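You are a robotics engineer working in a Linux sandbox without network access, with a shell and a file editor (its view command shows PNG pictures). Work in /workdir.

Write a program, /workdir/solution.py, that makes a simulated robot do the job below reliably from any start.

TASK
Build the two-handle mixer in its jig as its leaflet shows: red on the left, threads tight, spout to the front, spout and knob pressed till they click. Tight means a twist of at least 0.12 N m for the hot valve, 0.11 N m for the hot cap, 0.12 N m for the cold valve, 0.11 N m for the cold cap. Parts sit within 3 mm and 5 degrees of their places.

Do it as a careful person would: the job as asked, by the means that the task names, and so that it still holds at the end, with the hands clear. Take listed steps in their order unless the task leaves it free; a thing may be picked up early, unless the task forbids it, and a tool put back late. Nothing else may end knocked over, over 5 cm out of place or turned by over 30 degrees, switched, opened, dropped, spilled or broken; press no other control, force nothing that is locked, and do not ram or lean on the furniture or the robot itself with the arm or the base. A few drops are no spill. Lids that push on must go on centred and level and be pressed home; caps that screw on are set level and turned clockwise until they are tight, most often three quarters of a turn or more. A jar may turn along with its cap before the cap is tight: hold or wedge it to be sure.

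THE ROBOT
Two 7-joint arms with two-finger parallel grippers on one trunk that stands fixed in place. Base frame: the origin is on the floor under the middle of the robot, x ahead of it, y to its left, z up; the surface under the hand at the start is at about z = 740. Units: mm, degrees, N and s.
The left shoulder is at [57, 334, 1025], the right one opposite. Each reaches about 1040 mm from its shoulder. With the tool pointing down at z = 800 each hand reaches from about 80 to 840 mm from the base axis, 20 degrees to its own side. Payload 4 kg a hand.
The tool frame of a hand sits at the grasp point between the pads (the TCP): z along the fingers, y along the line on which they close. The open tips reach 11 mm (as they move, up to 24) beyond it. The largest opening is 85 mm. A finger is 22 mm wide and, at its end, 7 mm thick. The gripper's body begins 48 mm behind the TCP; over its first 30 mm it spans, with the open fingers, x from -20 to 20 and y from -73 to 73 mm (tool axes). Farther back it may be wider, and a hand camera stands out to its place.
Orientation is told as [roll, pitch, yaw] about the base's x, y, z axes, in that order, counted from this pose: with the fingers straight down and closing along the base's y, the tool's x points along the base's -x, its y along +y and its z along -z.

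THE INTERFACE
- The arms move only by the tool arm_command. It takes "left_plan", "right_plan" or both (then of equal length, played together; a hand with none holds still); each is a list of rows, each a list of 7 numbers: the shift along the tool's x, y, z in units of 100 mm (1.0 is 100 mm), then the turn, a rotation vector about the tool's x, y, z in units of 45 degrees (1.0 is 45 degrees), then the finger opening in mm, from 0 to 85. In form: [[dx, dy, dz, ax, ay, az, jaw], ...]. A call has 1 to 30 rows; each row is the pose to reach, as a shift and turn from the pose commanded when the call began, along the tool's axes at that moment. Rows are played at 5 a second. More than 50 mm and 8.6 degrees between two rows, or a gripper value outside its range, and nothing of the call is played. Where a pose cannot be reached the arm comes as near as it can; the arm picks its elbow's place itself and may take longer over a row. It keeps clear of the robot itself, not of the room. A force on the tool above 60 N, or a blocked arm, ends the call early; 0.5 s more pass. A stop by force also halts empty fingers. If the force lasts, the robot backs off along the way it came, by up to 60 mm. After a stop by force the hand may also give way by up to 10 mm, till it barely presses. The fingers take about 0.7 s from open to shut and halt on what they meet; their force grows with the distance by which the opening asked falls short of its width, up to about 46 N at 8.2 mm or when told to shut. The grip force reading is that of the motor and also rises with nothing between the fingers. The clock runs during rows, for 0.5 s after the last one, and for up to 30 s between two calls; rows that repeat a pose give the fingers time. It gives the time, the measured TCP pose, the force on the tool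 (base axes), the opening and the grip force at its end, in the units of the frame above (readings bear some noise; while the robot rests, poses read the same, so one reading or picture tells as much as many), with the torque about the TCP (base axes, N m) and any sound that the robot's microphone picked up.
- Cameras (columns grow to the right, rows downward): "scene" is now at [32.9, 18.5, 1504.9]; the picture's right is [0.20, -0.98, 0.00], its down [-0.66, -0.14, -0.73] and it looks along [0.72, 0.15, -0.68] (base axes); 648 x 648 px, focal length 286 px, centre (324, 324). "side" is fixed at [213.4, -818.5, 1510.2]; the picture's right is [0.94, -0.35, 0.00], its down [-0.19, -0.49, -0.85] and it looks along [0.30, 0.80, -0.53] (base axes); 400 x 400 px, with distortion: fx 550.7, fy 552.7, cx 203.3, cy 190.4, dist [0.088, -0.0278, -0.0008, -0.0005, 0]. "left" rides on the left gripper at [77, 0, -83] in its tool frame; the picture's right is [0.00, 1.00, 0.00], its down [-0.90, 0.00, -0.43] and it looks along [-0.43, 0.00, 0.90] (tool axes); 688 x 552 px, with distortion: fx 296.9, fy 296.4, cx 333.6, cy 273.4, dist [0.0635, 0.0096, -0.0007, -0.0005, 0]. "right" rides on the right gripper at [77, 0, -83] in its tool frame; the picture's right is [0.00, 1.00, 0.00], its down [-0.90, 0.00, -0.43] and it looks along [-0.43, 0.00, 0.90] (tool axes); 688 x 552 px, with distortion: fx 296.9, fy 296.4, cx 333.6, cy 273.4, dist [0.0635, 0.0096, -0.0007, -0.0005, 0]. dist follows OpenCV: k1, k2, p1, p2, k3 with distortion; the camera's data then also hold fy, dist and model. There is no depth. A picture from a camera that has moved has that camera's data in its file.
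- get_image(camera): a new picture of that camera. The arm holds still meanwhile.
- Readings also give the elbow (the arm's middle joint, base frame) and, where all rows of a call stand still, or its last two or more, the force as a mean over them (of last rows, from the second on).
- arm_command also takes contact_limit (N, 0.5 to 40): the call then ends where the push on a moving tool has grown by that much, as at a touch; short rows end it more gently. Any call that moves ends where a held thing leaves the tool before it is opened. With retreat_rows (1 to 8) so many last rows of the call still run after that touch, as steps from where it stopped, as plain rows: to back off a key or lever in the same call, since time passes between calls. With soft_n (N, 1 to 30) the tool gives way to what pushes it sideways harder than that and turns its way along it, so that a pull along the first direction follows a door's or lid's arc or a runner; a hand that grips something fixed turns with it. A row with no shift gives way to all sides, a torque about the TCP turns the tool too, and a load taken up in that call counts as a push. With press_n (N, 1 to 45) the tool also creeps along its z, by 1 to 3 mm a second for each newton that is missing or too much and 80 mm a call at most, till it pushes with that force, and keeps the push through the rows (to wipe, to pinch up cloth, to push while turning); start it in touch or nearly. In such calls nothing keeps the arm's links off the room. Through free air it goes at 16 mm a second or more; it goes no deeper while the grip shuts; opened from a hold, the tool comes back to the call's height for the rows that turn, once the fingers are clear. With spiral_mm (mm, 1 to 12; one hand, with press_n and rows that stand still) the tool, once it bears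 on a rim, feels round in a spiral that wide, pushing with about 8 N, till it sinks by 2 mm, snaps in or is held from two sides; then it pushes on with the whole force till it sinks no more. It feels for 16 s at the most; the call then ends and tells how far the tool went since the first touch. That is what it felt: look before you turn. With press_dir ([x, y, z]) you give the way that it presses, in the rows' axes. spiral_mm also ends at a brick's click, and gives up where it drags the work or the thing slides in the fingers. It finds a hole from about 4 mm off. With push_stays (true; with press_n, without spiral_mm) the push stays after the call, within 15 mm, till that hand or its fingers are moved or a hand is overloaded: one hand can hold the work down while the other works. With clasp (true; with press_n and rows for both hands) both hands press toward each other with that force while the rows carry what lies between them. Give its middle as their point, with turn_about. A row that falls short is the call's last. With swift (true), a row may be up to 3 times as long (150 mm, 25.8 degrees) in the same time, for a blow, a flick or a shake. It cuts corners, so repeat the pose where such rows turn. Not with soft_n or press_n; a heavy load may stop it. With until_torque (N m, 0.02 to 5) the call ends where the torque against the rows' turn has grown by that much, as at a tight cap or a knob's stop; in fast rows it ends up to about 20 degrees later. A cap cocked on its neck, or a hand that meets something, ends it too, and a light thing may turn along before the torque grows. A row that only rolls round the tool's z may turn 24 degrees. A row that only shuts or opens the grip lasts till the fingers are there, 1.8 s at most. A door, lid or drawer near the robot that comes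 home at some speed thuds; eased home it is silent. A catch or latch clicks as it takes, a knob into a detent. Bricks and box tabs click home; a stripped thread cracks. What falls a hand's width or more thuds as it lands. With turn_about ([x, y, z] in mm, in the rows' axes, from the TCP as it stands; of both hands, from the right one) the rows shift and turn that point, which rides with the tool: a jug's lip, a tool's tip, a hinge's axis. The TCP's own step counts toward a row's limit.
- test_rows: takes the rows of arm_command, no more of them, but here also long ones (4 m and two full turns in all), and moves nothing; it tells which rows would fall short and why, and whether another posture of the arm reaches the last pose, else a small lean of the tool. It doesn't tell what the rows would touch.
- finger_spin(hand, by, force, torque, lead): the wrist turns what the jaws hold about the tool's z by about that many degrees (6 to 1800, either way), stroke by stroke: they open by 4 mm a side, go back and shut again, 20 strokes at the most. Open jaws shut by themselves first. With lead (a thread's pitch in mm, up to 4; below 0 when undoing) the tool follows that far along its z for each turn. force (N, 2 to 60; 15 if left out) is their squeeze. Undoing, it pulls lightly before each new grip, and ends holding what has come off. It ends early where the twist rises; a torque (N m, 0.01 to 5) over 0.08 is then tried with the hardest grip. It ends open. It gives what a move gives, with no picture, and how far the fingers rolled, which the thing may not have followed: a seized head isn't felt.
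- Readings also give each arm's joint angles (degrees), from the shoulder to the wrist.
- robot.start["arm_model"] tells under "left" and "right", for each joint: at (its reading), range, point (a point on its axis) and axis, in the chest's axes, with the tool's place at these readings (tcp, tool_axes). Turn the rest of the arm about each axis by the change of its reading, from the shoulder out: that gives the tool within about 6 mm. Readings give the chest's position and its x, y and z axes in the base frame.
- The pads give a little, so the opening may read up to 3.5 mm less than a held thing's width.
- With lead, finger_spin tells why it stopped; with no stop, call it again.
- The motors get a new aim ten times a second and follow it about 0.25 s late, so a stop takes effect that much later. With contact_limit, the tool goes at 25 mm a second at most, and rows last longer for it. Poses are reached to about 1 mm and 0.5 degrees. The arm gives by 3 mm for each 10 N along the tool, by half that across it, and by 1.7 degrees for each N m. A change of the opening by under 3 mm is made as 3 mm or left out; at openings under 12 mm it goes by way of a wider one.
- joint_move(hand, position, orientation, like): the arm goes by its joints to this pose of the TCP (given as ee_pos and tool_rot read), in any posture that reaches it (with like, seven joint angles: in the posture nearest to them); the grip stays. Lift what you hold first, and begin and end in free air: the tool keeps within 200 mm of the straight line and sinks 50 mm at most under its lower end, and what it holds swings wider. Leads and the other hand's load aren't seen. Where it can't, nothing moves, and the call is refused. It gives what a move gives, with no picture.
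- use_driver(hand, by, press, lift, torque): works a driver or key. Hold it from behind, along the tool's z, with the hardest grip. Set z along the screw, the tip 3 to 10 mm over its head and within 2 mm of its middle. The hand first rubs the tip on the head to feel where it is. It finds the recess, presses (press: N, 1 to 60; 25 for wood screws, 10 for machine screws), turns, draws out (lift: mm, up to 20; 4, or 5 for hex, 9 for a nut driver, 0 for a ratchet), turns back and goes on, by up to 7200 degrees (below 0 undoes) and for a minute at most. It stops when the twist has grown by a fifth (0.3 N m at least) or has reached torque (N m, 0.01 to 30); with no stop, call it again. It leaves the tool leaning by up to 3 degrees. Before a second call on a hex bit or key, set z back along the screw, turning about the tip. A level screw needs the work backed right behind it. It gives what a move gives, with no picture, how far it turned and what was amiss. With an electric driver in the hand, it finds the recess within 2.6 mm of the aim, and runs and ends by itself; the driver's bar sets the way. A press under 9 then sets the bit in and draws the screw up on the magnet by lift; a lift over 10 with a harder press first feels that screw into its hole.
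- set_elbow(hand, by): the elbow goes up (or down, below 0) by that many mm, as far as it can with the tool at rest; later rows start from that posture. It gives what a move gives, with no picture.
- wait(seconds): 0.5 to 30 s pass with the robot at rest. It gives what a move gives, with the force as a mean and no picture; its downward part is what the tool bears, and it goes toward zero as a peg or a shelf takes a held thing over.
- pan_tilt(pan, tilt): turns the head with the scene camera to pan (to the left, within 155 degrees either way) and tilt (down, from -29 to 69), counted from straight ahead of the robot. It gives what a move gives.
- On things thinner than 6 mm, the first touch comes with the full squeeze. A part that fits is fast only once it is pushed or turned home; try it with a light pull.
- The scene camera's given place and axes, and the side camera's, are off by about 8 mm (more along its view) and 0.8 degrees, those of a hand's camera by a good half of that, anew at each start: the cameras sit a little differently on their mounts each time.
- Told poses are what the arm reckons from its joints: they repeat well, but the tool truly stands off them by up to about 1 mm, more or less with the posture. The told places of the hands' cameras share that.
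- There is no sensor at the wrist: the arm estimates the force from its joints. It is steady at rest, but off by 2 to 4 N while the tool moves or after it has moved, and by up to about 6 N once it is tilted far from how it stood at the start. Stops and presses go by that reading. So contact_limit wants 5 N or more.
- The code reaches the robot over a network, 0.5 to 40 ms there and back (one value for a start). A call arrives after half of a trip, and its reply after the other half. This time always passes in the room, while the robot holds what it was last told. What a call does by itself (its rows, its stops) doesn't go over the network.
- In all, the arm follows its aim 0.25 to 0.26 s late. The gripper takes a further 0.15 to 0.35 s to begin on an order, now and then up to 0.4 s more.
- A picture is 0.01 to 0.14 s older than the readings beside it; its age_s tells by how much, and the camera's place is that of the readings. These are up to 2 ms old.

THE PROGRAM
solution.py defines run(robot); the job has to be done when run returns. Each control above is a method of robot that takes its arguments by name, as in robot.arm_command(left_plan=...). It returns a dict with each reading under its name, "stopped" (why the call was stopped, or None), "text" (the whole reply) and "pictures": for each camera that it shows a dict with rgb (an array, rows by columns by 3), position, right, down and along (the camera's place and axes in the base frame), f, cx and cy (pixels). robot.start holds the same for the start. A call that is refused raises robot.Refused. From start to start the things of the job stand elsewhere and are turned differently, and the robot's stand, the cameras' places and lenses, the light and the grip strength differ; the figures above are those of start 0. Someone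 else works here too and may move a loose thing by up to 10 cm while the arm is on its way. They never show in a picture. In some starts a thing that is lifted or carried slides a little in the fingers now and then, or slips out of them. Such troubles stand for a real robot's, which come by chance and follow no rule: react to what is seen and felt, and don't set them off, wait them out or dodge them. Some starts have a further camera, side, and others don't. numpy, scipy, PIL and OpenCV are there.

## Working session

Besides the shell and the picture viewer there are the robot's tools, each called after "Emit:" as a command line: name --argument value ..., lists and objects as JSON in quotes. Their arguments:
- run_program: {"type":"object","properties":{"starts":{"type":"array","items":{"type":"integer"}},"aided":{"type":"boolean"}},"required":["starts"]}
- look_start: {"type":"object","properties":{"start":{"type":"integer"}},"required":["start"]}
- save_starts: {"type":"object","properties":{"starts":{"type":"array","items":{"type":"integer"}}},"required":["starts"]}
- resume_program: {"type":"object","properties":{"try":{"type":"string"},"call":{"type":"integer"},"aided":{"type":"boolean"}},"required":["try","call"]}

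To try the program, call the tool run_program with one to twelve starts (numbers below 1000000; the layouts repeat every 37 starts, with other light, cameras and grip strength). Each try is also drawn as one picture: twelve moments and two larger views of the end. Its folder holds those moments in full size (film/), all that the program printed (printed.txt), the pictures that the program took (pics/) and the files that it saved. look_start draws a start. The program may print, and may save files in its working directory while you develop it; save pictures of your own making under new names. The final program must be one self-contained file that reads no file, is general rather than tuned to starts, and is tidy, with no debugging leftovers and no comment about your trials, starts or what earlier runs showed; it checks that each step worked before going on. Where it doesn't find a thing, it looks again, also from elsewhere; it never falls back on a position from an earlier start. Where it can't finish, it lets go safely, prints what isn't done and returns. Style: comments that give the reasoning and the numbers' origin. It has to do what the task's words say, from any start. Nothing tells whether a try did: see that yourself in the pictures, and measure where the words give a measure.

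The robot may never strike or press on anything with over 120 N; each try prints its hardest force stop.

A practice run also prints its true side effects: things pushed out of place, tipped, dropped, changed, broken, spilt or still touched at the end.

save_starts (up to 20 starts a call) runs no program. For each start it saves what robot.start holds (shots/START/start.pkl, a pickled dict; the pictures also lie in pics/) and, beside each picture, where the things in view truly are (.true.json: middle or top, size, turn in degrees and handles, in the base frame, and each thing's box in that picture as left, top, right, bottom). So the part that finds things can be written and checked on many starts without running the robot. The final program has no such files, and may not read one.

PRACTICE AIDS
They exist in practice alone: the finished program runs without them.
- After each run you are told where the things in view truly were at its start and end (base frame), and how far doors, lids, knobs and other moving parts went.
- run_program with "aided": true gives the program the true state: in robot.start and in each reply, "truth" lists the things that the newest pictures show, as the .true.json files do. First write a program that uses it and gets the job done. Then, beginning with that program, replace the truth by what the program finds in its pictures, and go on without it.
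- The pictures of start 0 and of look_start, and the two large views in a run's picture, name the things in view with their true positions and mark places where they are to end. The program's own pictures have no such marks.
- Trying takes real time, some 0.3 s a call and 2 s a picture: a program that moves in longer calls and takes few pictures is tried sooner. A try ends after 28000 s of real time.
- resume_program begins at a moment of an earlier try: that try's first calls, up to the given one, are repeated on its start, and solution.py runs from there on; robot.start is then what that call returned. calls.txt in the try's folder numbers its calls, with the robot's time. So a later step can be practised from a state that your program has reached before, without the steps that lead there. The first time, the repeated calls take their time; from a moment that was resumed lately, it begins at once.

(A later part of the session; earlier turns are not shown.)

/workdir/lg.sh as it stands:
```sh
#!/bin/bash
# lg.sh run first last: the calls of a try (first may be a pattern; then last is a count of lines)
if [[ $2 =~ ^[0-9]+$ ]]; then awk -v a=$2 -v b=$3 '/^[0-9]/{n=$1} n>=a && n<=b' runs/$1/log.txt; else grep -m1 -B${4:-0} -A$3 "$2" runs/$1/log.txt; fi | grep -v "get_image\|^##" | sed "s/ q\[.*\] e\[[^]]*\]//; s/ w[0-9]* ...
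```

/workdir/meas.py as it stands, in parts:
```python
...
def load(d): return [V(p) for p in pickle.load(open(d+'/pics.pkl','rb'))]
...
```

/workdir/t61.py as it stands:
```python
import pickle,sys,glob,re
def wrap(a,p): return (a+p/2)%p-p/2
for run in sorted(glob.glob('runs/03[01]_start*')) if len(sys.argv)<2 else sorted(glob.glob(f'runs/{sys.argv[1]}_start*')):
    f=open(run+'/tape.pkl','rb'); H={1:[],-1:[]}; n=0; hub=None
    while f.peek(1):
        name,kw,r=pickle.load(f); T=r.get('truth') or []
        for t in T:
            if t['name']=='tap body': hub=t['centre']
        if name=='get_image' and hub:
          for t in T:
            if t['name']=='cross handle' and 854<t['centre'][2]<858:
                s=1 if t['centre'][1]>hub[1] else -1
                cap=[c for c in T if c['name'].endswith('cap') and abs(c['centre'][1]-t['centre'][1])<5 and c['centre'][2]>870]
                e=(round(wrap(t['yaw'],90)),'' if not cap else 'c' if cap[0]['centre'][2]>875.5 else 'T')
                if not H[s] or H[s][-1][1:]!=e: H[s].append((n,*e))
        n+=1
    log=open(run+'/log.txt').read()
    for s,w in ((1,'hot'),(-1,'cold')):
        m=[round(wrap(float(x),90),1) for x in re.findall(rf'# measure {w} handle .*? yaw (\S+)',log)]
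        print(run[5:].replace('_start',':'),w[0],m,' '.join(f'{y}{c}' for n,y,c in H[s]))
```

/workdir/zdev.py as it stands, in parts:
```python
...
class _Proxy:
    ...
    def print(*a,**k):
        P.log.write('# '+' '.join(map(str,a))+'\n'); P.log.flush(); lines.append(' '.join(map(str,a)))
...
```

Emit:
run_program --starts '[25,26,27,28,29,30,31,33,34]' --aided true

```text
start 25: the program ran to its end; ended at 1288 s after 628 calls; force stops 0; side effects: none; picture: runs/036_start25/film.png
truly, at the start (base frame, mm): bell shroud middle [565.0, 339.0, 765.0], turned 82.0 degrees; cross handle middle [755.0, 290.0, 760.0], turned 141.0 degrees; bell shroud middle [635.0, -115.0, 769.0], turned -90.0 degrees; cross handle middle [731.0, -92.0, 760.0], turned -127.0 degrees; spout ring middle [731.0, 450.0, 755.0], turned 91.0 degrees; waste rod middle [830.0, -50.0, 797.0], turned -90.0 degrees; hot valve middle [594.0, 222.0, 761.0], turned 99.0 degrees; hot cap middle [567.0, 461.0, 747.0], turned -2.0 degrees; cold valve middle [635.0, -40.0, 784.0], turned -90.0 degrees; cold cap middle [635.0, -190.0, 757.0], turned -90.0 degrees; swan spout middle [840.0, 286.0, 834.0], turned -180.0 degrees; rod knob middle [745.0, -175.0, 757.0], turned 139.0 degrees; tap body middle [707.0, 100.0, 793.0], turned -90.0 degrees; tap board middle [740.0, 100.0, 763.0], turned -90.0 degrees
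truly, at the end (base frame, mm): bell shroud middle [700.0, 150.0, 825.0], turned -70.0 degrees; cross handle middle [700.0, 151.0, 856.0], turned 88.0 degrees; bell shroud middle [699.0, 49.0, 825.0], turned -110.0 degrees; cross handle middle [699.0, 49.0, 856.0], turned -90.0 degrees; spout ring middle [699.0, 100.0, 814.0], turned -31.0 degrees; waste rod middle [734.0, 100.0, 836.0], turned -47.0 degrees; hot valve middle [700.0, 151.0, 842.0], turned 138.0 degrees; hot cap middle [700.0, 151.0, 874.0], turned -177.0 degrees; cold valve middle [699.0, 49.0, 842.0], turned -130.0 degrees; cold cap middle [699.0, 49.0, 874.0], turned 175.0 degrees; swan spout middle [657.0, 100.0, 893.0], turned -91.0 degrees; rod knob middle [734.0, 100.0, 886.0], turned 155.0 degrees
The mixer is built. | cpu 187s 339MB

start 26: the program ran to its end; ended at 1135 s after 514 calls; force stops 0; side effects: none; picture: runs/036_start26/film.png
truly, at the start (base frame, mm): bell shroud middle [458.0, 318.0, 764.0], turned -107.0 degrees; cross handle middle [615.0, 204.0, 760.0], turned 39.0 degrees; bell shroud middle [535.0, -215.0, 769.0], turned -90.0 degrees; cross handle middle [650.0, -183.0, 760.0], turned -122.0 degrees; spout ring middle [698.0, 312.0, 758.0], turned 94.0 degrees; waste rod middle [730.0, -150.0, 797.0], turned -90.0 degrees; hot valve middle [472.0, 101.0, 753.0], turned 138.0 degrees; hot cap middle [467.0, 236.0, 747.0], turned 23.0 degrees; cold valve middle [535.0, -140.0, 784.0], turned -90.0 degrees; cold cap middle [535.0, -290.0, 757.0], turned -90.0 degrees; swan spout middle [740.0, 187.0, 834.0], turned -179.0 degrees; rod knob middle [630.0, -260.0, 760.0], turned -90.0 degrees; tap body middle [607.0, 0.0, 793.0], turned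 -90.0 degrees; tap board middle [640.0, 0.0, 763.0], turned -90.0 degrees
truly, at the end (base frame, mm): bell shroud middle [600.0, -50.0, 825.0], turned 43.0 degrees; cross handle middle [600.0, 51.0, 856.0], turned -91.0 degrees; bell shroud middle [600.0, 52.0, 825.0], turned -116.0 degrees; cross handle middle [600.0, -50.0, 856.0], turned 0.0 degrees; spout ring middle [600.0, 1.0, 814.0], turned -117.0 degrees; waste rod middle [634.0, 1.0, 836.0], turned -65.0 degrees; hot valve middle [600.0, 52.0, 842.0], turned 95.0 degrees; hot cap middle [600.0, 52.0, 874.0], turned 63.0 degrees; cold valve middle [600.0, -50.0, 842.0], turned 90.0 degrees; cold cap middle [600.0, -50.0, 874.0], turned 98.0 degrees; swan spout middle [558.0, 1.0, 893.0], turned -90.0 degrees; rod knob middle [634.0, 1.0, 886.0], turned -139.0 degrees; microfibre cloth middle [709.0, -482.0, 760.0], its own corners [[682.0, -383.0, 743.0], [689.0, -522.0, 742.0], [677.0, -576.0, 767.0], [800.0, -371.0, 742.0]], 31% lying open
The mixer is built. | cpu 166s 339MB

start 27: the program ran to its end; ended at 1396 s after 614 calls; force stops 0; side effects: none; picture: runs/036_start27/film.png
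truly, at the start (base frame, mm): bell shroud middle [441.0, 176.0, 759.0], turned -159.0 degrees; cross handle middle [650.0, 110.0, 760.0], turned 48.0 degrees; bell shroud middle [535.0, -265.0, 769.0], turned -90.0 degrees; cross handle middle [628.0, -243.0, 760.0], turned 3.0 degrees; spout ring middle [630.0, 257.0, 758.0], turned 127.0 degrees; waste rod middle [730.0, -200.0, 797.0], turned -90.0 degrees; hot valve middle [603.0, -179.0, 761.0], turned 28.0 degrees; hot cap middle [560.0, 299.0, 753.0], turned 31.0 degrees; cold valve middle [535.0, -190.0, 784.0], turned -90.0 degrees; cold cap middle [535.0, -340.0, 757.0], turned -90.0 degrees; swan spout middle [740.0, 137.0, 834.0], turned -179.0 degrees; rod knob middle [630.0, -310.0, 760.0], turned -90.0 degrees; tap body middle [607.0, -50.0, 793.0], turned -90.0 degrees; tap board middle [640.0, -50.0, 763.0], turned -90.0 degrees; microfibre cloth middle [709.0, -532.0, 760.0], its own corners [[682.0, -433.0, 743.0], [689.0, -572.0, 742.0], [677.0, -626.0, 767.0], [801.0, -421.0, 742.0]], 31% lying open
truly, at the end (base frame, mm): bell shroud middle [601.0, 2.0, 825.0], turned 56.0 degrees; cross handle middle [600.0, 2.0, 856.0], turned -91.0 degrees; bell shroud middle [600.0, -100.0, 825.0], turned 115.0 degrees; cross handle middle [600.0, -100.0, 856.0], turned 180.0 degrees; spout ring middle [600.0, -49.0, 814.0], turned -30.0 degrees; waste rod middle [634.0, -49.0, 836.0], turned -11.0 degrees; hot valve middle [600.0, 2.0, 842.0], turned 167.0 degrees; hot cap middle [600.0, 2.0, 874.0], turned -163.0 degrees; cold valve middle [600.0, -100.0, 842.0], turned 80.0 degrees; cold cap middle [600.0, -100.0, 874.0], turned -144.0 degrees; swan spout middle [558.0, -49.0, 893.0], turned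 -90.0 degrees; rod knob middle [634.0, -49.0, 886.0], turned 180.0 degrees; microfibre cloth middle [709.0, -532.0, 760.0], its own corners [[682.0, -433.0, 743.0], [689.0, -572.0, 742.0], [677.0, -626.0, 767.0], [801.0, -421.0, 742.0]], 31% lying open
The mixer is built. | cpu 274s 416MB

start 28: the program ran to its end; ended at 1365 s after 593 calls; force stops 0; side effects: none; picture: runs/036_start28/film.png
truly, at the start (base frame, mm): bell shroud middle [611.0, 356.0, 769.0], turned -81.0 degrees; cross handle middle [675.0, 260.0, 760.0], turned -90.0 degrees; bell shroud middle [585.0, -115.0, 769.0], turned -90.0 degrees; cross handle middle [705.0, -69.0, 760.0], turned 89.0 degrees; spout ring middle [695.0, 447.0, 756.0], turned -89.0 degrees; waste rod middle [780.0, -50.0, 797.0], turned -90.0 degrees; hot valve middle [570.0, 163.0, 761.0], turned 9.0 degrees; hot cap middle [606.0, 477.0, 747.0], turned 108.0 degrees; cold valve middle [585.0, -40.0, 784.0], turned -90.0 degrees; cold cap middle [585.0, -190.0, 757.0], turned -90.0 degrees; swan spout middle [790.0, 287.0, 834.0], turned -179.0 degrees; rod knob middle [696.0, -127.0, 757.0], turned -64.0 degrees; tap body middle [657.0, 100.0, 793.0], turned -90.0 degrees; tap board middle [690.0, 100.0, 763.0], turned -90.0 degrees
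truly, at the end (base frame, mm): bell shroud middle [651.0, 152.0, 825.0], turned 88.0 degrees; cross handle middle [650.0, 151.0, 856.0], turned -89.0 degrees; bell shroud middle [650.0, 50.0, 825.0], turned -155.0 degrees; cross handle middle [650.0, 50.0, 856.0], turned -178.0 degrees; spout ring middle [650.0, 101.0, 814.0], turned -133.0 degrees; waste rod middle [684.0, 100.0, 836.0], turned -82.0 degrees; hot valve middle [650.0, 152.0, 842.0], turned 105.0 degrees; hot cap middle [650.0, 152.0, 874.0], turned 1.0 degrees; cold valve middle [650.0, 50.0, 842.0], turned 90.0 degrees; cold cap middle [650.0, 50.0, 874.0], turned 146.0 degrees; swan spout middle [608.0, 101.0, 893.0], turned -90.0 degrees; rod knob middle [684.0, 100.0, 886.0], turned 104.0 degrees
The mixer is built. | cpu 274s 445MB

start 29: the program ran to its end; ended at 1224 s after 595 calls; force stops 0; side effects: none; picture: runs/036_start29/film.png
truly, at the start (base frame, mm): bell shroud middle [646.0, 274.0, 769.0], turned -119.0 degrees; cross handle middle [725.0, 160.0, 760.0], turned -90.0 degrees; bell shroud middle [635.0, -215.0, 769.0], turned -90.0 degrees; cross handle middle [744.0, -205.0, 760.0], turned 80.0 degrees; spout ring middle [755.0, 313.0, 758.0], turned 178.0 degrees; waste rod middle [830.0, -150.0, 797.0], turned -90.0 degrees; hot valve middle [561.0, -11.0, 751.0], turned -165.0 degrees; hot cap middle [560.0, 229.0, 747.0], turned -123.0 degrees; cold valve middle [635.0, -140.0, 784.0], turned -90.0 degrees; cold cap middle [635.0, -290.0, 757.0], turned -90.0 degrees; swan spout middle [840.0, 187.0, 834.0], turned -179.0 degrees; rod knob middle [730.0, -260.0, 760.0], turned -90.0 degrees; tap body middle [707.0, 0.0, 793.0], turned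 -90.0 degrees
truly, at the end (base frame, mm): bell shroud middle [700.0, 50.0, 825.0], turned 110.0 degrees; cross handle middle [701.0, 51.0, 856.0], turned -180.0 degrees; bell shroud middle [700.0, -52.0, 825.0], turned -140.0 degrees; cross handle middle [700.0, -51.0, 856.0], turned 179.0 degrees; spout ring middle [700.0, -1.0, 814.0], turned 60.0 degrees; waste rod middle [734.0, 0.0, 836.0], turned -53.0 degrees; hot valve middle [700.0, 51.0, 842.0], turned -174.0 degrees; hot cap middle [700.0, 51.0, 874.0], turned -163.0 degrees; cold valve middle [700.0, -51.0, 842.0], turned -160.0 degrees; cold cap middle [700.0, -51.0, 874.0], turned 159.0 degrees; swan spout middle [658.0, 0.0, 893.0], turned -90.0 degrees; rod knob middle [734.0, 0.0, 886.0], turned -118.0 degrees
The mixer is built. | cpu 140s 338MB

start 30: the program ran to its end; ended at 1238 s after 573 calls; force stops 0; side effects: none; picture: runs/036_start30/film.png
truly, at the start (base frame, mm): bell shroud middle [458.0, 316.0, 759.0], turned -114.0 degrees; cross handle middle [630.0, 280.0, 760.0], turned -154.0 degrees; bell shroud middle [535.0, -115.0, 769.0], turned -90.0 degrees; cross handle middle [612.0, -80.0, 760.0], turned -64.0 degrees; spout ring middle [643.0, 407.0, 758.0], turned 138.0 degrees; waste rod middle [730.0, -50.0, 797.0], turned -90.0 degrees; hot valve middle [542.0, 196.0, 761.0], turned 17.0 degrees; hot cap middle [452.0, 374.0, 747.0], turned -152.0 degrees; cold valve middle [535.0, -40.0, 784.0], turned -90.0 degrees; cold cap middle [535.0, -190.0, 757.0], turned -90.0 degrees; swan spout middle [740.0, 286.0, 834.0], turned -180.0 degrees; rod knob middle [630.0, -160.0, 760.0], turned -90.0 degrees; tap body middle [607.0, 100.0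, 793.0], turned -90.0 degrees; tap board middle [640.0, 100.0, 763.0], turned -90.0 degrees
truly, at the end (base frame, mm): bell shroud middle [600.0, 152.0, 825.0], turned 80.0 degrees; cross handle middle [600.0, 152.0, 856.0], turned -90.0 degrees; bell shroud middle [600.0, 49.0, 825.0], turned -113.0 degrees; cross handle middle [600.0, 50.0, 856.0], turned 179.0 degrees; spout ring middle [600.0, 101.0, 814.0], turned -7.0 degrees; waste rod middle [634.0, 100.0, 836.0], turned -81.0 degrees; hot valve middle [600.0, 152.0, 842.0], turned 88.0 degrees; hot cap middle [600.0, 152.0, 874.0], turned 108.0 degrees; cold valve middle [600.0, 50.0, 842.0], turned 90.0 degrees; cold cap middle [600.0, 50.0, 874.0], turned 89.0 degrees; swan spout middle [557.0, 100.0, 893.0], turned -89.0 degrees; rod knob middle [634.0, 100.0, 886.0], turned -141.0 degrees; microfibre cloth middle [709.0, -383.0, 760.0], its own corners [[682.0, -283.0, 743.0], [689.0, -423.0, 742.0], [677.0, -476.0, 767.0], [800.0, -271.0, 742.0]], 31% lying open
The mixer is built. | cpu 194s 342MB

start 31: the program ran to its end; ended at 1159 s after 561 calls; force stops 0; side effects: none; picture: runs/036_start31/film.png
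truly, at the start (base frame, mm): bell shroud middle [443.0, 289.0, 759.0], turned 28.0 degrees; cross handle middle [625.0, 210.0, 760.0], turned -90.0 degrees; bell shroud middle [535.0, -165.0, 769.0], turned -90.0 degrees; cross handle middle [609.0, -140.0, 760.0], turned 10.0 degrees; spout ring middle [700.0, 378.0, 758.0], turned 162.0 degrees; waste rod middle [730.0, -100.0, 797.0], turned -90.0 degrees; hot valve middle [481.0, 47.0, 761.0], turned 174.0 degrees; hot cap middle [471.0, 354.0, 753.0], turned -94.0 degrees; cold valve middle [535.0, -90.0, 784.0], turned -90.0 degrees; cold cap middle [535.0, -240.0, 757.0], turned -90.0 degrees; swan spout middle [740.0, 237.0, 834.0], turned -179.0 degrees; rod knob middle [613.0, -208.0, 757.0], turned 95.0 degrees; tap body middle [607.0, 50.0, 793.0], turned -90.0 degrees; tap board middle [640.0, 50.0, 763.0], turned -90.0 degrees
truly, at the end (base frame, mm): bell shroud middle [601.0, 102.0, 825.0], turned -165.0 degrees; cross handle middle [600.0, 102.0, 856.0], turned -2.0 degrees; bell shroud middle [600.0, 0.0, 825.0], turned 106.0 degrees; cross handle middle [600.0, 0.0, 856.0], turned 179.0 degrees; spout ring middle [600.0, 50.0, 814.0], turned 25.0 degrees; waste rod middle [634.0, 50.0, 836.0], turned -4.0 degrees; hot valve middle [600.0, 102.0, 842.0], turned -180.0 degrees; hot cap middle [600.0, 102.0, 874.0], turned -84.0 degrees; cold valve middle [600.0, 0.0, 842.0], turned 91.0 degrees; cold cap middle [600.0, 0.0, 874.0], turned 98.0 degrees; swan spout middle [558.0, 52.0, 893.0], turned -91.0 degrees; rod knob middle [634.0, 50.0, 886.0], turned -98.0 degrees; microfibre cloth middle [709.0, -432.0, 760.0], its own corners [[682.0, -333.0, 743.0], [689.0, -472.0, 742.0], [677.0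, -526.0, 767.0], [800.0, -321.0, 742.0]], 31% lying open
The mixer is built. | cpu 144s 339MB

start 33: the program ran to its end; ended at 1269 s after 600 calls; force stops 0; side effects: none; picture: runs/036_start33/film.png
truly, at the start (base frame, mm): bell shroud middle [573.0, 289.0, 769.0], turned 30.0 degrees; cross handle middle [675.0, 210.0, 760.0], turned -90.0 degrees; bell shroud middle [585.0, -165.0, 769.0], turned -90.0 degrees; cross handle middle [675.0, -110.0, 760.0], turned -90.0 degrees; spout ring middle [669.0, 354.0, 758.0], turned -141.0 degrees; waste rod middle [780.0, -100.0, 797.0], turned -90.0 degrees; hot valve middle [585.0, 147.0, 761.0], turned 11.0 degrees; hot cap middle [512.0, 250.0, 747.0], turned -95.0 degrees; cold valve middle [585.0, -90.0, 784.0], turned -90.0 degrees; cold cap middle [585.0, -240.0, 757.0], turned -90.0 degrees; swan spout middle [790.0, 237.0, 834.0], turned -179.0 degrees; rod knob middle [684.0, -194.0, 757.0], turned 12.0 degrees; tap body middle [657.0, 50.0, 793.0], turned -90.0 degrees
truly, at the end (base frame, mm): bell shroud middle [651.0, 101.0, 825.0], turned 112.0 degrees; cross handle middle [651.0, 102.0, 856.0], turned 178.0 degrees; bell shroud middle [650.0, 0.0, 825.0], turned -152.0 degrees; cross handle middle [650.0, 0.0, 856.0], turned -91.0 degrees; spout ring middle [651.0, 51.0, 814.0], turned 71.0 degrees; waste rod middle [684.0, 51.0, 836.0], turned -6.0 degrees; hot valve middle [651.0, 102.0, 842.0], turned 118.0 degrees; hot cap middle [651.0, 102.0, 874.0], turned 113.0 degrees; cold valve middle [650.0, 0.0, 842.0], turned -130.0 degrees; cold cap middle [650.0, 0.0, 874.0], turned 169.0 degrees; swan spout middle [608.0, 51.0, 893.0], turned -90.0 degrees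; rod knob middle [684.0, 51.0, 886.0], turned 179.0 degrees
The mixer is built. | cpu 171s 339MB

start 34: the program ran to its end; ended at 263 s after 116 calls; force stops 0; side effects: none; picture: runs/036_start34/film.png
truly, at the start (base frame, mm): bell shroud middle [571.0, 290.0, 769.0], turned -82.0 degrees; cross handle middle [699.0, 231.0, 760.0], turned 5.0 degrees; bell shroud middle [585.0, -165.0, 769.0], turned -90.0 degrees; cross handle middle [690.0, -150.0, 760.0], turned 127.0 degrees; spout ring middle [686.0, 363.0, 758.0], turned -47.0 degrees; waste rod middle [780.0, -100.0, 797.0], turned -90.0 degrees; hot valve middle [515.0, 165.0, 751.0], turned -162.0 degrees; hot cap middle [614.0, 404.0, 747.0], turned -30.0 degrees; cold valve middle [585.0, -90.0, 784.0], turned -90.0 degrees; cold cap middle [585.0, -240.0, 757.0], turned -90.0 degrees; swan spout middle [790.0, 236.0, 834.0], turned -180.0 degrees; rod knob middle [680.0, -210.0, 760.0], turned -90.0 degrees; tap body middle [657.0, 50.0, 793.0], turned -90.0 degrees; tap board middle [690.0, 50.0, 763.0], turned -90.0 degrees
truly, at the end (base frame, mm): bell shroud middle [571.0, 290.0, 769.0], turned -81.0 degrees; cross handle middle [699.0, 231.0, 760.0], turned 5.0 degrees; bell shroud middle [585.0, -165.0, 769.0], turned -90.0 degrees; cross handle middle [690.0, -150.0, 760.0], turned 127.0 degrees; spout ring middle [686.0, 363.0, 758.0], turned -47.0 degrees; waste rod middle [780.0, -100.0, 797.0], turned -90.0 degrees; hot valve middle [650.0, 101.0, 846.0], turned 174.0 degrees; hot cap middle [614.0, 404.0, 747.0], turned -30.0 degrees; cold valve middle [585.0, -90.0, 784.0], turned -90.0 degrees; cold cap middle [585.0, -240.0, 757.0], turned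 -90.0 degrees; swan spout middle [790.0, 236.0, 834.0], turned -180.0 degrees; rod knob middle [680.0, -210.0, 760.0], turned -90.0 degrees
Not done: hot valve, cold valve, hot shroud, cold shroud, hot handle, cold handle, hot cap, cold cap, rod, knob, ring, spout. | cpu 70s 336MB
```

```bash
cd /workdir; grep -E "^#" runs/036_start34/log.txt | cut -c1-200 | head -60; ./lg.sh 036_start34 "plan hot valve" 60
```

```text
# calibrated left 0.7 [650.1  49.2 750. ]
# calibrated right 0.75 [650.4  49.7 750. ]
# missing []
# plan hot valve True left 8.0 [515.6 164.3 750.6] 90 lean 20 90
#   before 0.63 [0.1 0.  0.1]
#   lower 0.4
# measure hot valve 4.5 0.7 off [-0.  0.] yaw -5.8 [650.6  48.7]
# screw hot valve left 240 0
# unwind left
# hot valve: a call was refused: it found no way there; nothing moved
# screw hot valve left 240 0
# hot valve: the left arm stopped: out of reach
# unwind left
# screw hot valve left 240 0
# hot valve: the left arm stopped: out of reach
# screw hot valve left 240 0
# hot valve: the left arm stopped: out of reach
# screw hot valve left 240 0
# hot valve: the left arm stopped: out of reach
# screw hot valve left 240 0
# hot valve: the left arm stopped: out of reach
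# screw hot valve left 240 0
# hot valve: the left arm stopped: out of reach
# screw hot valve left 240 0
# hot valve: the left arm stopped: out of reach
# screw hot valve left 240 0
# hot valve: the left arm stopped: out of reach
# screw hot valve left 240 0
# hot valve: the left arm stopped: out of reach
# screw hot valve left 240 0
# hot valve: the left arm stopped: out of reach
# screw hot valve left 240 0
# hot valve: the left arm stopped: out of reach
# Traceback (most recent call last):
# Stopped: gave up on the hot valve.
# unwind left
# Not done: hot valve, cold valve, hot shroud, cold shroud, hot handle, cold handle, hot cap, cold cap, rod, knob, ring, spout.
# plan hot valve True left 8.0 [515.6 164.3 750.6] 90 lean 20 90
53 L c21 [492.4,166.5,808.4] [-20.1,0.2,107.4] F[0.0,1.3,1.4] T-0.08 g33.6 
# before 0.63 [0.1 0. 0.1]
55 L c1 [499.4,168.7,792.0] [-19.7,0.1,107.5] F[0.9,0.3,0.6] T0.06 g33.6 
56 L c3 feel [505.7,169.7,771.4] [-19.7,0.1,107.5] F[0.5,0.0,1.4] T0.16 g33.6 
57 L c1 [506.0,169.6,772.3] [-19.8,0.1,107.5] F[-0.5,-0.9,2.6] T0.11 g22.9 
58 L c3 [505.8,169.9,806.5] [-19.7,0.1,107.5] F[0.6,-0.8,-1.4] T-0.02 g22.5 
59 L c10 [578.1,141.2,866.1] [-27.9,41.5,112.0] F[0.3,2.8,-0.9] T-0.29 g22.5 
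60 L c3 [612.5,130.2,866.4] [-29.0,59.6,112.3] F[0.3,0.3,-0.7] T0.1 g22.5 
61 L c3 [616.3,122.5,867.3] [-28.9,77.9,112.1] F[1.1,-0.8,0.6] T0.12 g22.5 
62 L c3 [633.0,115.7,855.2] [-14.4,89.9,125.6] F[1.4,-1.1,0.7] T0.24 g22.5 
64 L c1 [632.9,114.2,853.1] [-13.8,89.8,126.1] F[0.9,-0.1,-1.6] T0.15 g22.5 
65 L c2 feel [633.1,114.6,843.5] [-111.9,90.0,28.2] F[1.8,1.5,-2.3] T-0.07 g22.5 ['row 2 : touch
66 L c1 feel [632.8,114.7,838.5] [-158.7,89.7,-18.5] F[2.1,4.1,1.9] T-0.01 g22.5 
# lower 0.4
67 L c1 [632.9,114.6,838.6] [-165.2,89.7,-25.0] F[1.7,1.6,-1.0] T-0.05 g22.5 
68 L c1 [632.9,114.6,838.6] [-164.6,89.7,-24.4] F[1.5,1.4,-1.0] T-0.04 g26.0 
69 L c1 [632.9,114.6,838.6] [-164.6,89.7,-24.4] F[1.6,1.4,-0.9] T-0.05 g29.2 
70 L c1 [632.9,114.6,838.6] [-164.8,89.7,-24.6] F[1.6,1.4,-0.9] T-0.05 g49.1 
71 L c3 [602.2,139.3,836.6] [83.8,89.8,-136.4] F[2.0,0.7,0.0] T-0.12 g49.1 
# measure hot valve 4.5 0.7 off [-0. 0.] yaw -5.8 [650.6 48.7]
# screw hot valve left 240 0
73 L c3 [603.0,199.2,863.6] [23.8,72.6,164.7] F[1.1,1.1,-1.3] T-0.05 g33.2 
74 L c3 [575.3,262.4,890.0] [21.3,55.7,165.3] F[0.2,2.9,0.2] T-0.17 g33.2 
75 L c1 [555.8,280.0,899.6] [20.8,50.0,166.3] F[0.4,0.3,1.0] T0.14 g33.2 
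76 L c10 [340.7,430.0,990.9] [0.0,0.1,179.6] F[1.0,-0.9,-0.5] T-0.04 g33.2 
# unwind left
# hot valve: a call was refused: it found no way there; nothing moved
# screw hot valve left 240 0
77 L c13 [512.9,246.6,951.4] [0.0,0.1,-133.2] F[2.1,0.2,0.6] T0.13 g33.2 ['left hand out of reach,approached as far as the arm can: row 7 (row 7: joint 6,7 at its end (1 
# hot valve: the left arm stopped: out of reach
78 L c1 [512.9,246.7,951.5] [0.0,0.1,-133.2] F[2.1,0.0,0.0] T0.1 g47.2 
79 L c5 [512.1,247.9,967.6] [0.0,0.1,-133.8] F[0.6,-0.3,-0.4] T-0.03 g47.2 ['left hand out of reach,approached as far as the arm can: row 3 (row 3: joint 6,7 at its end (
80 L c7 [338.9,428.7,988.6] [0.2,0.5,-179.8] F[1.5,-0.7,-0.9] T0.11 g47.2 
# unwind left
81 L joint {'position': [340.0,430.0,990.0],'orientation': [0,0,180],'like': [-27.0,2.6,-7.0,114.9,0.1,62.4,19.6]} [340.5,429.7,989.9] [0.1,-0.2,179.8] F[0.8,-0.5,0.9] T-
# screw hot valve left 240 0
82 L c13 [646.3,107.7,923.8] [0.1,0.1,-96.9] F[1.9,-0.3,-0.7] T0.08 g33.2 ['left hand out of reach,approached as far as the arm can: row 12 (row 12: joint 1 at its end (1
# hot valve: the left arm stopped: out of reach
83 L c1 [646.3,107.7,923.7] [0.1,0.1,-96.9] F[1.9,-0.3,-0.7] T0.08 g47.2 
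84 L c5 [646.9,110.0,932.1] [0.5,-0.2,-96.6] F[1.3,-0.8,-0.5] T0.06 g47.2 ['left hand out of reach,approached as far as the arm can: row 2 (row 2: joint 1 at its end (1 i
# screw hot valve left 240 0
85 L c2 [649.0,108.1,918.4] [0.1,-0.3,-96.0] F[-0.4,-1.9,0.1] T0.05 g33.2 ['left hand out of reach,approached as far as the arm can: row 1 (row 1: joint 1 at its end (1 i
# hot valve: the left arm stopped: out of reach
86 L c1 [649.0,108.1,918.4] [0.1,-0.3,-96.0] F[-0.4,-1.8,0.1] T0.05 g47.2 
87 L c4 [649.6,109.4,928.7] [0.6,-0.2,-95.6] F[2.2,-1.9,0.6] T0.03 g47.2 ['left hand out of reach,approached as far as the arm can: row 2 (row 2: joint 1 at its end (1 is
# screw hot valve left 240 0
88 L c1 [651.1,106.8,910.3] [0.0,-0.2,-95.0] F[1.1,-0.9,-0.4] T0.17 g33.2 ['left hand out of reach,approached as far as the arm can: row 1 (row 1: joint 1 at its end (1 i
# hot valve: the left arm stopped: out of reach
89 L c1 [651.1,106.8,910.3] [0.0,-0.2,-95.0] F[1.1,-0.9,-0.5] T0.18 g47.2 
90 L c4 [651.3,108.1,920.0] [0.1,-0.8,-95.0] F[0.3,-0.9,-0.8] T-0.05 g47.2 ['left hand out of reach,approached as far as the arm can: row 2 (row 2: joint 1 at its end (1 
# screw hot valve left 240 0
91 L c1 [651.8,106.9,910.0] [0.3,-0.3,-94.9] F[0.7,-0.5,-1.2] T0.05 g33.2 ['left hand out of reach,approached as far as the arm can: row 1 (row 1: joint 1 at its end (1 i
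# hot valve: the left arm stopped: out of reach
92 L c1 [651.8,106.9,910.0] [0.3,-0.3,-94.9] F[0.7,-0.5,-1.2] T0.05 g47.2 
93 L c5 [651.8,108.2,918.2] [0.4,-0.4,-94.5] F[2.3,-0.3,-1.5] T-0.13 g47.2 ['left hand out of reach,approached as far as the arm can: row 2 (row 2: joint 1 at its end (1 
# screw hot valve left 240 0
94 L c1 [652.0,105.8,908.8] [0.4,-0.4,-95.0] F[1.6,0.0,-0.8] T0.04 g33.2 ['left hand out of reach,approached as far as the arm can: row 1 (row 1: joint 1 at its end (1 is
```

```bash
cd /workdir; for s in 25 26 27 28 29 30 31 33; do echo == $s; grep -E "^# (DROP|[a-z ]+: |plan .*False|Stopped|Traceback|touch|unwind)" runs/036_start$s/log.txt; done; python t61.py 036
```

```text
== 25
# hot handle: askew, forced
# cold handle: the handle has been moved
# cold handle: askew, forced
# plan knob False right 4.5 [ 743.8 -174.8  759.6] 96 lean 12 0
== 26
# unwind left
# cold handle: askew, forced
== 27
# hot handle: askew, forced
# cold handle: askew, forced
# ring: the part slipped out of the fingers
# ring: the part slipped out of the fingers
# spout: the part slipped out of the fingers
# unwind left
== 28
# cold handle: askew, forced
# knob: the part slipped out of the fingers
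# spout: the part slipped out of the fingers
== 29
# unwind left
# hot valve: a call was refused: it found no way there; nothing moved
# hot valve: the left arm stopped: out of reach
# unwind left
# hot valve: the left arm stopped: out of reach
# unwind left
# hot valve: the left arm stopped: out of reach
# unwind left
# cold handle: askew, forced
== 30
# hot valve: the hot valve has been moved
# hot handle: askew, forced
# cold handle: askew, forced
== 31
# hot handle: askew, forced
# cold handle: askew, forced
# knob: the knob isn't where it was
== 33
# unwind left
# hot valve: a call was refused: it found no way there; nothing moved
# hot valve: the left arm stopped: out of reach
# unwind left
# hot shroud: the part slipped out of the fingers
# cold handle: askew, forced
# hot cap: the hot cap has been moved
036:25 h [-9.2, -3.0, -1.8, -1.4] -6 -1 -2 -2c -1c -2T
036:25 c [-3.0, 1.7, 1.2] -2 0 0c 0T
036:26 h [0.9, -0.1] -1 0 0c -1T 0T -1T
036:26 c [0.3, -0.9, 0.1] 0 0c 0T
036:27 h [1.7, -1.4, -0.5] 1 -1 -1c -1T
036:27 c [0.8, 0.4, 0.1] 0 0c 0T
036:28 h [2.9, -0.5, 1.7] 1 1c 1T
036:28 c [-1.6, 5.2, 2.1, 4.1] 0 2 2c 2T
036:29 h [1.7, -0.3] 0 1 1c 0T
036:29 c [1.3, -0.6, 1.3] 3 -1 -1c -1T
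036:30 h [0.4, -1.3, 1.0] 0 0c 0T
036:30 c [-0.6, 0.6, -1.2] -1 0 -1 -1c 0c -1T
036:31 h [-2.8, -1.6, -1.8] -4 -2 -2c -2T
036:31 c [-0.1, -1.8, 0.2] -1 -1c -1T
036:33 h [0.7, -2.7] -2 -2c -2T
036:33 c [-2.4, 0.3, -3.0] -1 -1c -1T
036:34 h [] 
036:34 c [] 
```

```bash
cd /workdir; q(){ awk -v a=$2 -v b=$3 '/^[0-9]/{n=$1} n>=a && n<=b' runs/$1/log.txt | grep -v "get_im" | sed "s/ w[0-9]* / /; s/ t[0-9.]* / /; s/ F\[[^]]*\] T[-0-9.]* / /; s/left hand out of reach,approached as far as the arm can://; s/{'position[^}]*}//" | cut -c1-230; }; q 036_start34 57 84; q 036_start34 112 116
```

```text
57 L arm_c1  [506.0,169.6,772.3] [-19.8,0.1,107.5] g22.9 q[20,40,-12,116,67,24,-18] e[317,242,1347] 
58 L arm_c3  [505.8,169.9,806.5] [-19.7,0.1,107.5] g22.5 q[16,36,-18,115,60,29,-10] e[300,267,1365] 
59 L arm_c10  [578.1,141.2,866.1] [-27.9,41.5,112.0] g22.5 q[40,38,36,130,43,-45,-10] e[267,167,1353] 
60 L arm_c3  [612.5,130.2,866.4] [-29.0,59.6,112.3] g22.5 q[30,50,31,130,35,-72,-8] e[344,176,1294] 
61 L arm_c3  [616.3,122.5,867.3] [-28.9,77.9,112.1] g22.5 q[20,62,22,129,31,-97,-6] e[413,206,1218] 
62 L arm_c3  [633.0,115.7,855.2] [-14.4,89.9,125.6] g22.5 q[16,72,17,121,30,-108,-8] e[446,223,1153] 
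64 L arm_c1  [632.9,114.2,853.1] [-13.8,89.8,126.1] g22.5 q[16,72,17,121,30,-108,-8] e[447,222,1151] 
65 L arm_c2 {'contact_limit': 8.0} [633.1,114.6,843.5] [-111.9,90.0,28.2] g22.5 q[14,74,14,120,30,-108,-5] e[453,236,1143] ['stopped in row 2 (left hand): the force on the tool changed by as much as was asked; the commanded pose n
66 L arm_c1 {'contact_limit': 8.0} [632.8,114.7,838.5] [-158.7,89.7,-18.5] g22.5 q[14,74,14,119,30,-108,-5] e[455,237,1136] 
#   lower 0.4
67 L arm_c1  [632.9,114.6,838.6] [-165.2,89.7,-25.0] g22.5 q[14,74,14,119,30,-108,-5] e[455,237,1136] 
68 L arm_c1  [632.9,114.6,838.6] [-164.6,89.7,-24.4] g26.0 q[14,74,14,119,30,-108,-5] e[455,237,1136] 
69 L arm_c1  [632.9,114.6,838.6] [-164.6,89.7,-24.4] g29.2 q[14,74,14,119,30,-108,-5] e[455,237,1136] 
70 L arm_c1  [632.9,114.6,838.6] [-164.8,89.7,-24.6] g49.1 q[14,74,14,119,30,-108,-5] e[455,237,1136] 
71 L arm_c3  [602.2,139.3,836.6] [83.8,89.8,-136.4] g49.1 q[4,75,7,124,40,-109,6] e[466,306,1133] 
# measure hot valve 4.5 0.7 off [-0.  0.] yaw -5.8 [650.6  48.7]
# screw hot valve left 240 0
73 L arm_c3  [603.0,199.2,863.6] [23.8,72.6,164.7] g33.2 q[-3,56,11,129,50,-84,-10] e[409,351,1258] 
74 L arm_c3  [575.3,262.4,890.0] [21.3,55.7,165.3] g33.2 q[-5,38,18,129,68,-62,-34] e[321,357,1354] 
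75 L arm_c1  [555.8,280.0,899.6] [20.8,50.0,166.3] g33.2 q[-5,33,20,129,76,-56,-44] e[287,356,1378] 
76 L arm_c10  [340.7,430.0,990.9] [0.0,0.1,179.6] g33.2 q[58,5,85,117,174,-63,-150] e[93,298,1443] 
# unwind left
# hot valve: a call was refused: it found no way there; nothing moved
# screw hot valve left 240 0
77 L arm_c13  [512.9,246.6,951.4] [0.0,0.1,-133.2] g33.2 q[50,76,119,93,108,-118,-175] e[336,27,1121] [' row 7 (row 7: joint 6,7 at its end (1 is at the sho']
# hot valve: the left arm stopped: out of reach
78 L arm_c1  [512.9,246.7,951.5] [0.0,0.1,-133.2] g47.2 q[50,76,119,93,108,-117,-175] e[336,27,1121] 
79 L arm_c5  [512.1,247.9,967.6] [0.0,0.1,-133.8] g47.2 q[50,74,120,92,109,-118,-175] e[335,30,1134] [' row 3 (row 3: joint 6,7 at its end (1 is at the sho']
80 L arm_c7  [338.9,428.7,988.6] [0.2,0.5,-179.8] g47.2 q[50,39,112,117,143,-82,-106] e[245,133,1348] 
# unwind left
81 L joint  [340.5,429.7,989.9] [0.1,-0.2,179.8] g47.2 q[94,-3,114,116,4,62,19] e[75,348,1445] 
# screw hot valve left 240 0
82 L arm_c13  [646.3,107.7,923.8] [0.1,0.1,-96.9] g33.2 q[176,-69,96,54,70,98,-133] e[449,348,1184] [' row 12 (row 12: joint 1 at its end (1 is at the shou']
# hot valve: the left arm stopped: out of reach
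83 L arm_c1  [646.3,107.7,923.7] [0.1,0.1,-96.9] g47.2 q[176,-69,96,54,70,98,-133] e[449,348,1184] 
84 L arm_c5  [646.9,110.0,932.1] [0.5,-0.2,-96.6] g47.2 q[175,-68,95,54,69,98,-133] e[447,350,1189] [' row 2 (row 2: joint 1 at its end (1 is at the should']
# screw hot valve left 240 0
112 L arm_c1  [651.8,106.7,922.1] [0.7,-0.7,-94.4] g61.1 q[175,-69,96,54,70,97,-135] e[450,350,1183] 
113 L arm_c5  [652.5,108.8,930.0] [0.7,-0.7,-94.4] g61.1 q[176,-68,96,53,69,98,-135] e[448,348,1186] [' row 2 (row 2: joint 1 at its end (1 is at the should']
114 L arm_c12  [337.2,428.2,988.6] [0.4,0.3,180.0] g61.1 q[112,-70,50,117,51,112,-64] e[212,692,1175] 
# unwind left
115 L joint  [339.7,429.7,990.3] [-0.1,-0.2,179.8] g61.1 q[-16,2,4,115,0,63,20] e[76,340,1445] 
# Not done: hot valve, cold valve, hot shroud, cold shroud, hot handle, cold handle, hot cap, cold cap, rod, knob, ring, spout.
```

```bash
cd /workdir; cat > q.sh <<'EOF'
#!/bin/bash
awk -v a=$2 -v b=$3 '/^[0-9]/{n=$1} n>=a && n<=b' runs/$1/log.txt | grep -v "get_im" | sed "s/ w[0-9]* / /; s/ t[0-9.]* / /; s/ F\[[^]]*\] T[-0-9.]* / /; s/\(left\|right\) hand out of reach,approached as far as the arm can://; s/{'position[^}]*}//" | cut -c1-${4:-200}
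EOF
chmod +x q.sh; grep -n -B1 "unwind" runs/036_start29/log.txt | cut -c1-40; ./q.sh 036_start29 70 100; ./q.sh 036_start33 70 86; python - <<'EOF'
import pickle
st=pickle.load(open('/workdir/shots/0/start.pkl','rb'))
for h in ('left','right'): print(h, st['arm_model'][h])
EOF
```

```text
84-76 t186.5 w368 L arm_c10  [341.0,430.
85:# unwind left
--
92-80 t196.0 w375 L arm_c10  [340.4,430.
93:# unwind left
--
99-84 t205.9 w383 L arm_c10  [338.7,425.
100:# unwind left
--
106-88 t214.6 w389 L arm_c10  [340.6,430
107:# unwind left
70 L arm_c1  [682.7,64.2,834.7] [72.4,89.8,-147.8] g49.1 q[12,73,3,109,29,-93,-2] e[454,251,1149] 
71 L arm_c3  [652.2,90.0,833.8] [-66.0,90.0,74.1] g49.1 q[10,73,5,115,32,-100,1] e[458,265,1144] 
# measure hot valve 4.4 0.72 off [-0.  -0.1] yaw 6.2 [699.7  -0.4]
# screw hot valve left 120 5
73 L arm_c3  [610.0,150.9,861.6] [23.5,72.5,164.5] g33.2 q[6,56,11,129,41,-84,-11] e[409,298,1257] 
74 L arm_c3  [588.7,217.2,889.4] [21.1,55.7,165.1] g33.2 q[2,38,17,129,60,-59,-34] e[323,324,1354] 
75 L arm_c1  [569.6,239.0,898.7] [20.7,50.1,166.3] g33.2 q[1,33,18,129,69,-52,-44] e[289,332,1378] 
76 L arm_c10  [341.0,430.1,990.6] [-0.2,-0.2,180.0] g33.2 q[56,5,82,116,174,-63,-151] e[95,298,1443] 
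# unwind left
# hot valve: a call was refused: it found no way there; nothing moved
# screw hot valve left 120 10
77 L arm_c15  [585.5,159.9,944.1] [-1.4,6.9,-154.8] g33.2 q[53,81,122,79,95,-116,-175] e[321,6,1087] [' row 10 (row 10: joint 6,7 at its end (1 is at the s']
# hot valve: the left arm stopped: out of reach
78 L arm_c1  [585.5,159.9,944.2] [-1.4,6.9,-154.8] g47.3 q[53,81,122,79,95,-116,-175] e[321,6,1087] 
79 L arm_c5  [581.6,159.6,975.7] [-1.4,6.9,-155.3] g47.3 q[53,78,124,76,96,-118,-175] e[323,11,1107] [' row 5 (row 5: joint 6,7 at its end (1 is at the sho']
80 L arm_c10  [340.4,430.0,989.1] [-0.1,0.1,-179.8] g47.3 q[47,43,114,117,141,-85,-102] e[269,124,1327] 
# unwind left
# screw hot valve left 120 10
81 L arm_c15  [585.4,159.2,943.8] [-0.8,7.1,-154.8] g33.2 q[53,82,124,80,93,-117,-175] e[325,7,1078] [' row 10 (row 10: joint 6,7 at its end (1 is at the s']
# hot valve: the left arm stopped: out of reach
82 L arm_c1  [585.3,159.2,943.8] [-0.8,7.1,-154.8] g47.3 q[53,82,124,80,93,-117,-175] e[325,7,1078] 
83 L arm_c5  [579.8,158.7,983.0] [-0.8,7.1,-155.3] g47.3 q[53,77,123,76,97,-118,-175] e[319,11,1116] 
84 L arm_c10  [338.7,425.7,991.6] [0.0,-0.1,-179.7] g47.3 q[49,43,114,117,142,-85,-104] e[262,123,1331] 
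# unwind left
# screw hot valve left 120 10
85 L arm_c15  [585.4,161.2,943.7] [-1.5,6.8,-155.0] g33.2 q[52,82,124,79,93,-117,-175] e[327,9,1079] [' row 10 (row 10: joint 6,7 at its end (1 is at the s']
# hot valve: the left arm stopped: out of reach
86 L arm_c1  [585.4,161.3,943.9] [-1.4,6.8,-154.5] g47.3 q[52,82,124,79,93,-117,-176] e[327,9,1079] 
87 L arm_c5  [581.0,160.6,975.2] [-1.5,6.7,-155.0] g47.3 q[53,78,123,76,97,-118,-176] e[322,11,1109] [' row 5 (row 5: joint 6,7 at its end (1 is at the sho']
88 L arm_c10  [340.6,430.8,988.2] [0.1,0.3,-179.9] g47.3 q[47,43,114,117,141,-86,-102] e[271,126,1327] 
# unwind left
89 L joint  [340.4,430.4,990.0] [-0.1,0.3,180.0] g47.3 q[-19,2,0,115,0,62,20] e[75,341,1445] 
# screw hot valve left 120 10
90 L arm_c15  [689.8,43.6,892.6] [-0.1,9.8,-143.8] g33.2 q[28,58,-1,41,10,77,-66] e[378,166,1247] 
92 L arm_c1  [692.3,45.4,875.6] [0.0,9.8,-143.8] g33.2 q[28,59,-1,42,10,75,-67] e[382,166,1241] 
93 L arm_c3 {'contact_limit': 8.0} [695.9,47.4,853.4] [0.0,9.8,-143.8] g33.2 q[28,60,0,43,10,72,-67] e[387,165,1233] 
94 L arm_c1  [695.8,47.3,853.7] [0.0,9.8,-143.8] g21.9 q[28,60,0,43,10,72,-67] e[386,165,1233] 
95 L arm_c16 {'until_torque': 0.35} [698.8,54.5,853.3] [-0.1,9.9,96.3] g21.9 q[9,64,-34,43,23,73,54] e[433,276,1213] 
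#   stroke 120  21.9
96 L arm_c1  [697.7,53.4,853.8] [0.3,9.9,96.1] g33.2 q[9,64,-34,42,23,74,54] e[433,275,1211] 
97 L arm_c15  [695.6,47.7,853.5] [0.0,9.8,-144.1] g33.2 q[27,60,-1,44,10,72,-67] e[387,167,1234] 
98 L arm_c1  [695.7,47.6,853.6] [0.1,9.9,-144.1] g21.9 q[27,60,-1,44,10,72,-67] e[387,167,1234] 
99 L arm_c16 {'until_torque': 0.35} [698.8,54.4,853.3] [-0.1,9.9,96.2] g21.9 q[9,64,-35,43,24,74,53] e[434,277,1211] 
#   stroke 240  21.9
100 L arm_c1  [697.4,53.6,853.5] [0.1,10.0,96.0] g33.2 q[9,64,-35,43,24,74,54] e[433,278,1212] 
70 L arm_c1  [634.7,115.5,836.8] [174.7,90.0,-45.5] g49.6 q[0,74,-2,118,40,-98,9] e[464,333,1143] 
71 L arm_c3  [604.1,141.5,837.3] [-177.7,90.0,-37.8] g49.6 q[-2,75,0,124,44,-103,13] e[465,352,1136] 
# measure hot valve 4.4 0.71 off [0. 0.] yaw -3.8 [650.4  50.6]
# screw hot valve left 240 0
73 L arm_c3  [605.2,201.7,864.1] [23.7,72.7,164.7] g33.6 q[-6,56,7,129,50,-82,-7] e[406,373,1261] 
74 L arm_c3  [576.4,263.1,890.9] [21.4,55.3,165.6] g33.6 q[-9,38,13,129,68,-58,-33] e[313,374,1358] 
75 L arm_c1  [556.4,281.9,900.4] [20.4,50.0,165.8] g33.6 q[-10,32,14,129,76,-53,-43] e[280,373,1381] 
76 L arm_c10  [340.5,430.1,989.6] [0.1,0.0,179.8] g33.6 q[58,6,86,117,173,-63,-149] e[97,292,1442] 
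# unwind left
# hot valve: a call was refused: it found no way there; nothing moved
# screw hot valve left 240 0
77 L arm_c13  [511.1,248.9,952.7] [0.1,0.0,-132.6] g33.6 q[50,76,120,94,108,-118,-175] e[337,28,1122] [' row 7 (row 7: joint 6,7 at its end (1 is at the sho']
# hot valve: the left arm stopped: out of reach
78 L arm_c1  [511.1,249.0,952.9] [0.1,-0.1,-132.5] g47.6 q[50,76,120,94,108,-118,-175] e[337,28,1123] 
79 L arm_c5  [510.1,250.4,968.6] [0.2,0.0,-133.0] g47.6 q[49,74,120,92,109,-118,-175] e[335,31,1135] [' row 3 (row 3: joint 6,7 at its end (1 is at the sho']
80 L arm_c7  [339.5,429.6,989.3] [0.3,0.4,-179.7] g47.6 q[49,40,112,117,142,-83,-105] e[253,131,1342] 
# unwind left
81 L joint  [339.7,430.0,989.7] [0.2,-0.1,179.8] g47.6 q[-8,2,13,115,-1,63,21] e[78,338,1445] 
# screw hot valve left 240 0
82 L arm_c13  [651.7,102.5,892.4] [0.1,0.4,-93.5] g33.6 q[31,53,26,54,-20,77,-97] e[352,160,1276] 
84 L arm_c1  [652.6,102.6,875.8] [0.2,0.4,-93.6] g33.6 q[31,54,25,56,-21,74,-96] e[355,158,1271] 
85 L arm_c3 {'contact_limit': 8.0} [652.2,102.5,853.2] [0.1,0.0,-93.6] g33.6 q[31,55,25,57,-21,72,-96] e[359,156,1264] 
86 L arm_c1  [650.8,102.9,853.2] [-0.3,0.0,-93.6] g22.0 q[31,55,25,57,-21,72,-96] e[360,157,1264] 
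left {'at': [-38.03, 26.21, -70.15, 81.95, 24.54, 88.67, 149.38], 'range': [[-175.0, 175.0], [-126.0, 126.0], [-175.0, 175.0], [2.0, 145.0], [-175.0, 175.0], [-117.0, 117.0], [-175.0, 175.0]], 'point': [[60.0, 330.0, -128.4], [56.7, 334.2, 0.0], [126.0, 396.5, 188.7], [196.3, 448.7, 380.1], [372.6, 337.5, 378.0], [463.6, 283.4, 375.6], [463.6, 283.2, 208.1]], 'axis': [[0.0, 0.0, -1.0], [-0.6161, 0.7877, 0.0], [0.348, 0.2721, 0.8971], [0.4555, 0.7874, -0.4155], [0.8601, -0.5096, -0.0229], [0.5097, 0.8603, -0.0002], [0.0001, -0.0003, -1.0]], 'slides': [False, False, False, False, False, False, False], 'tcp': [463.6, 283.1, 66.1], 'tool_axes': [[-1.0, 0.0005, -0.0001], [0.0005, 1.0, -0.0003], [0.0001, -0.0003, -1.0]]}
right {'at': [-7.23, 18.93, -44.45, 85.65, 13.29, 80.87, 142.22], 'range': [[-175.0, 175.0], [-126.0, 126.0], [-175.0, 175.0], [2.0, 145.0], [-175.0, 175.0], [-117.0, 117.0], [-175.0, 175.0]], 'point': [[60.0, -330.0, -128.4], [59.3, -335.3, 0.0], [126.2, -350.3, 199.0], [190.3, -353.8, 399.4], [349.4, -222.7, 367.7], [431.9, -158.5, 350.9], [431.7, -158.4, 183.4]], 'axis': [[0.0, 0.0, 1.0], [0.1259, 0.992, 0.0], [-0.3219, 0.0409, -0.9459], [-0.5672, 0.7916, 0.2272], [-0.7803, -0.6048, 0.1592], [-0.6126, 0.7904, 0.0003], [0.0006, 0.0, 1.0]], 'slides': [False, False, False, False, False, False, False], 'tcp': [431.6, -158.4, 41.4], 'tool_axes': [[-1.0, 0.0, 0.0006], [0.0, 1.0, 0.0], [-0.0006, 0.0, -1.0]]}
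```

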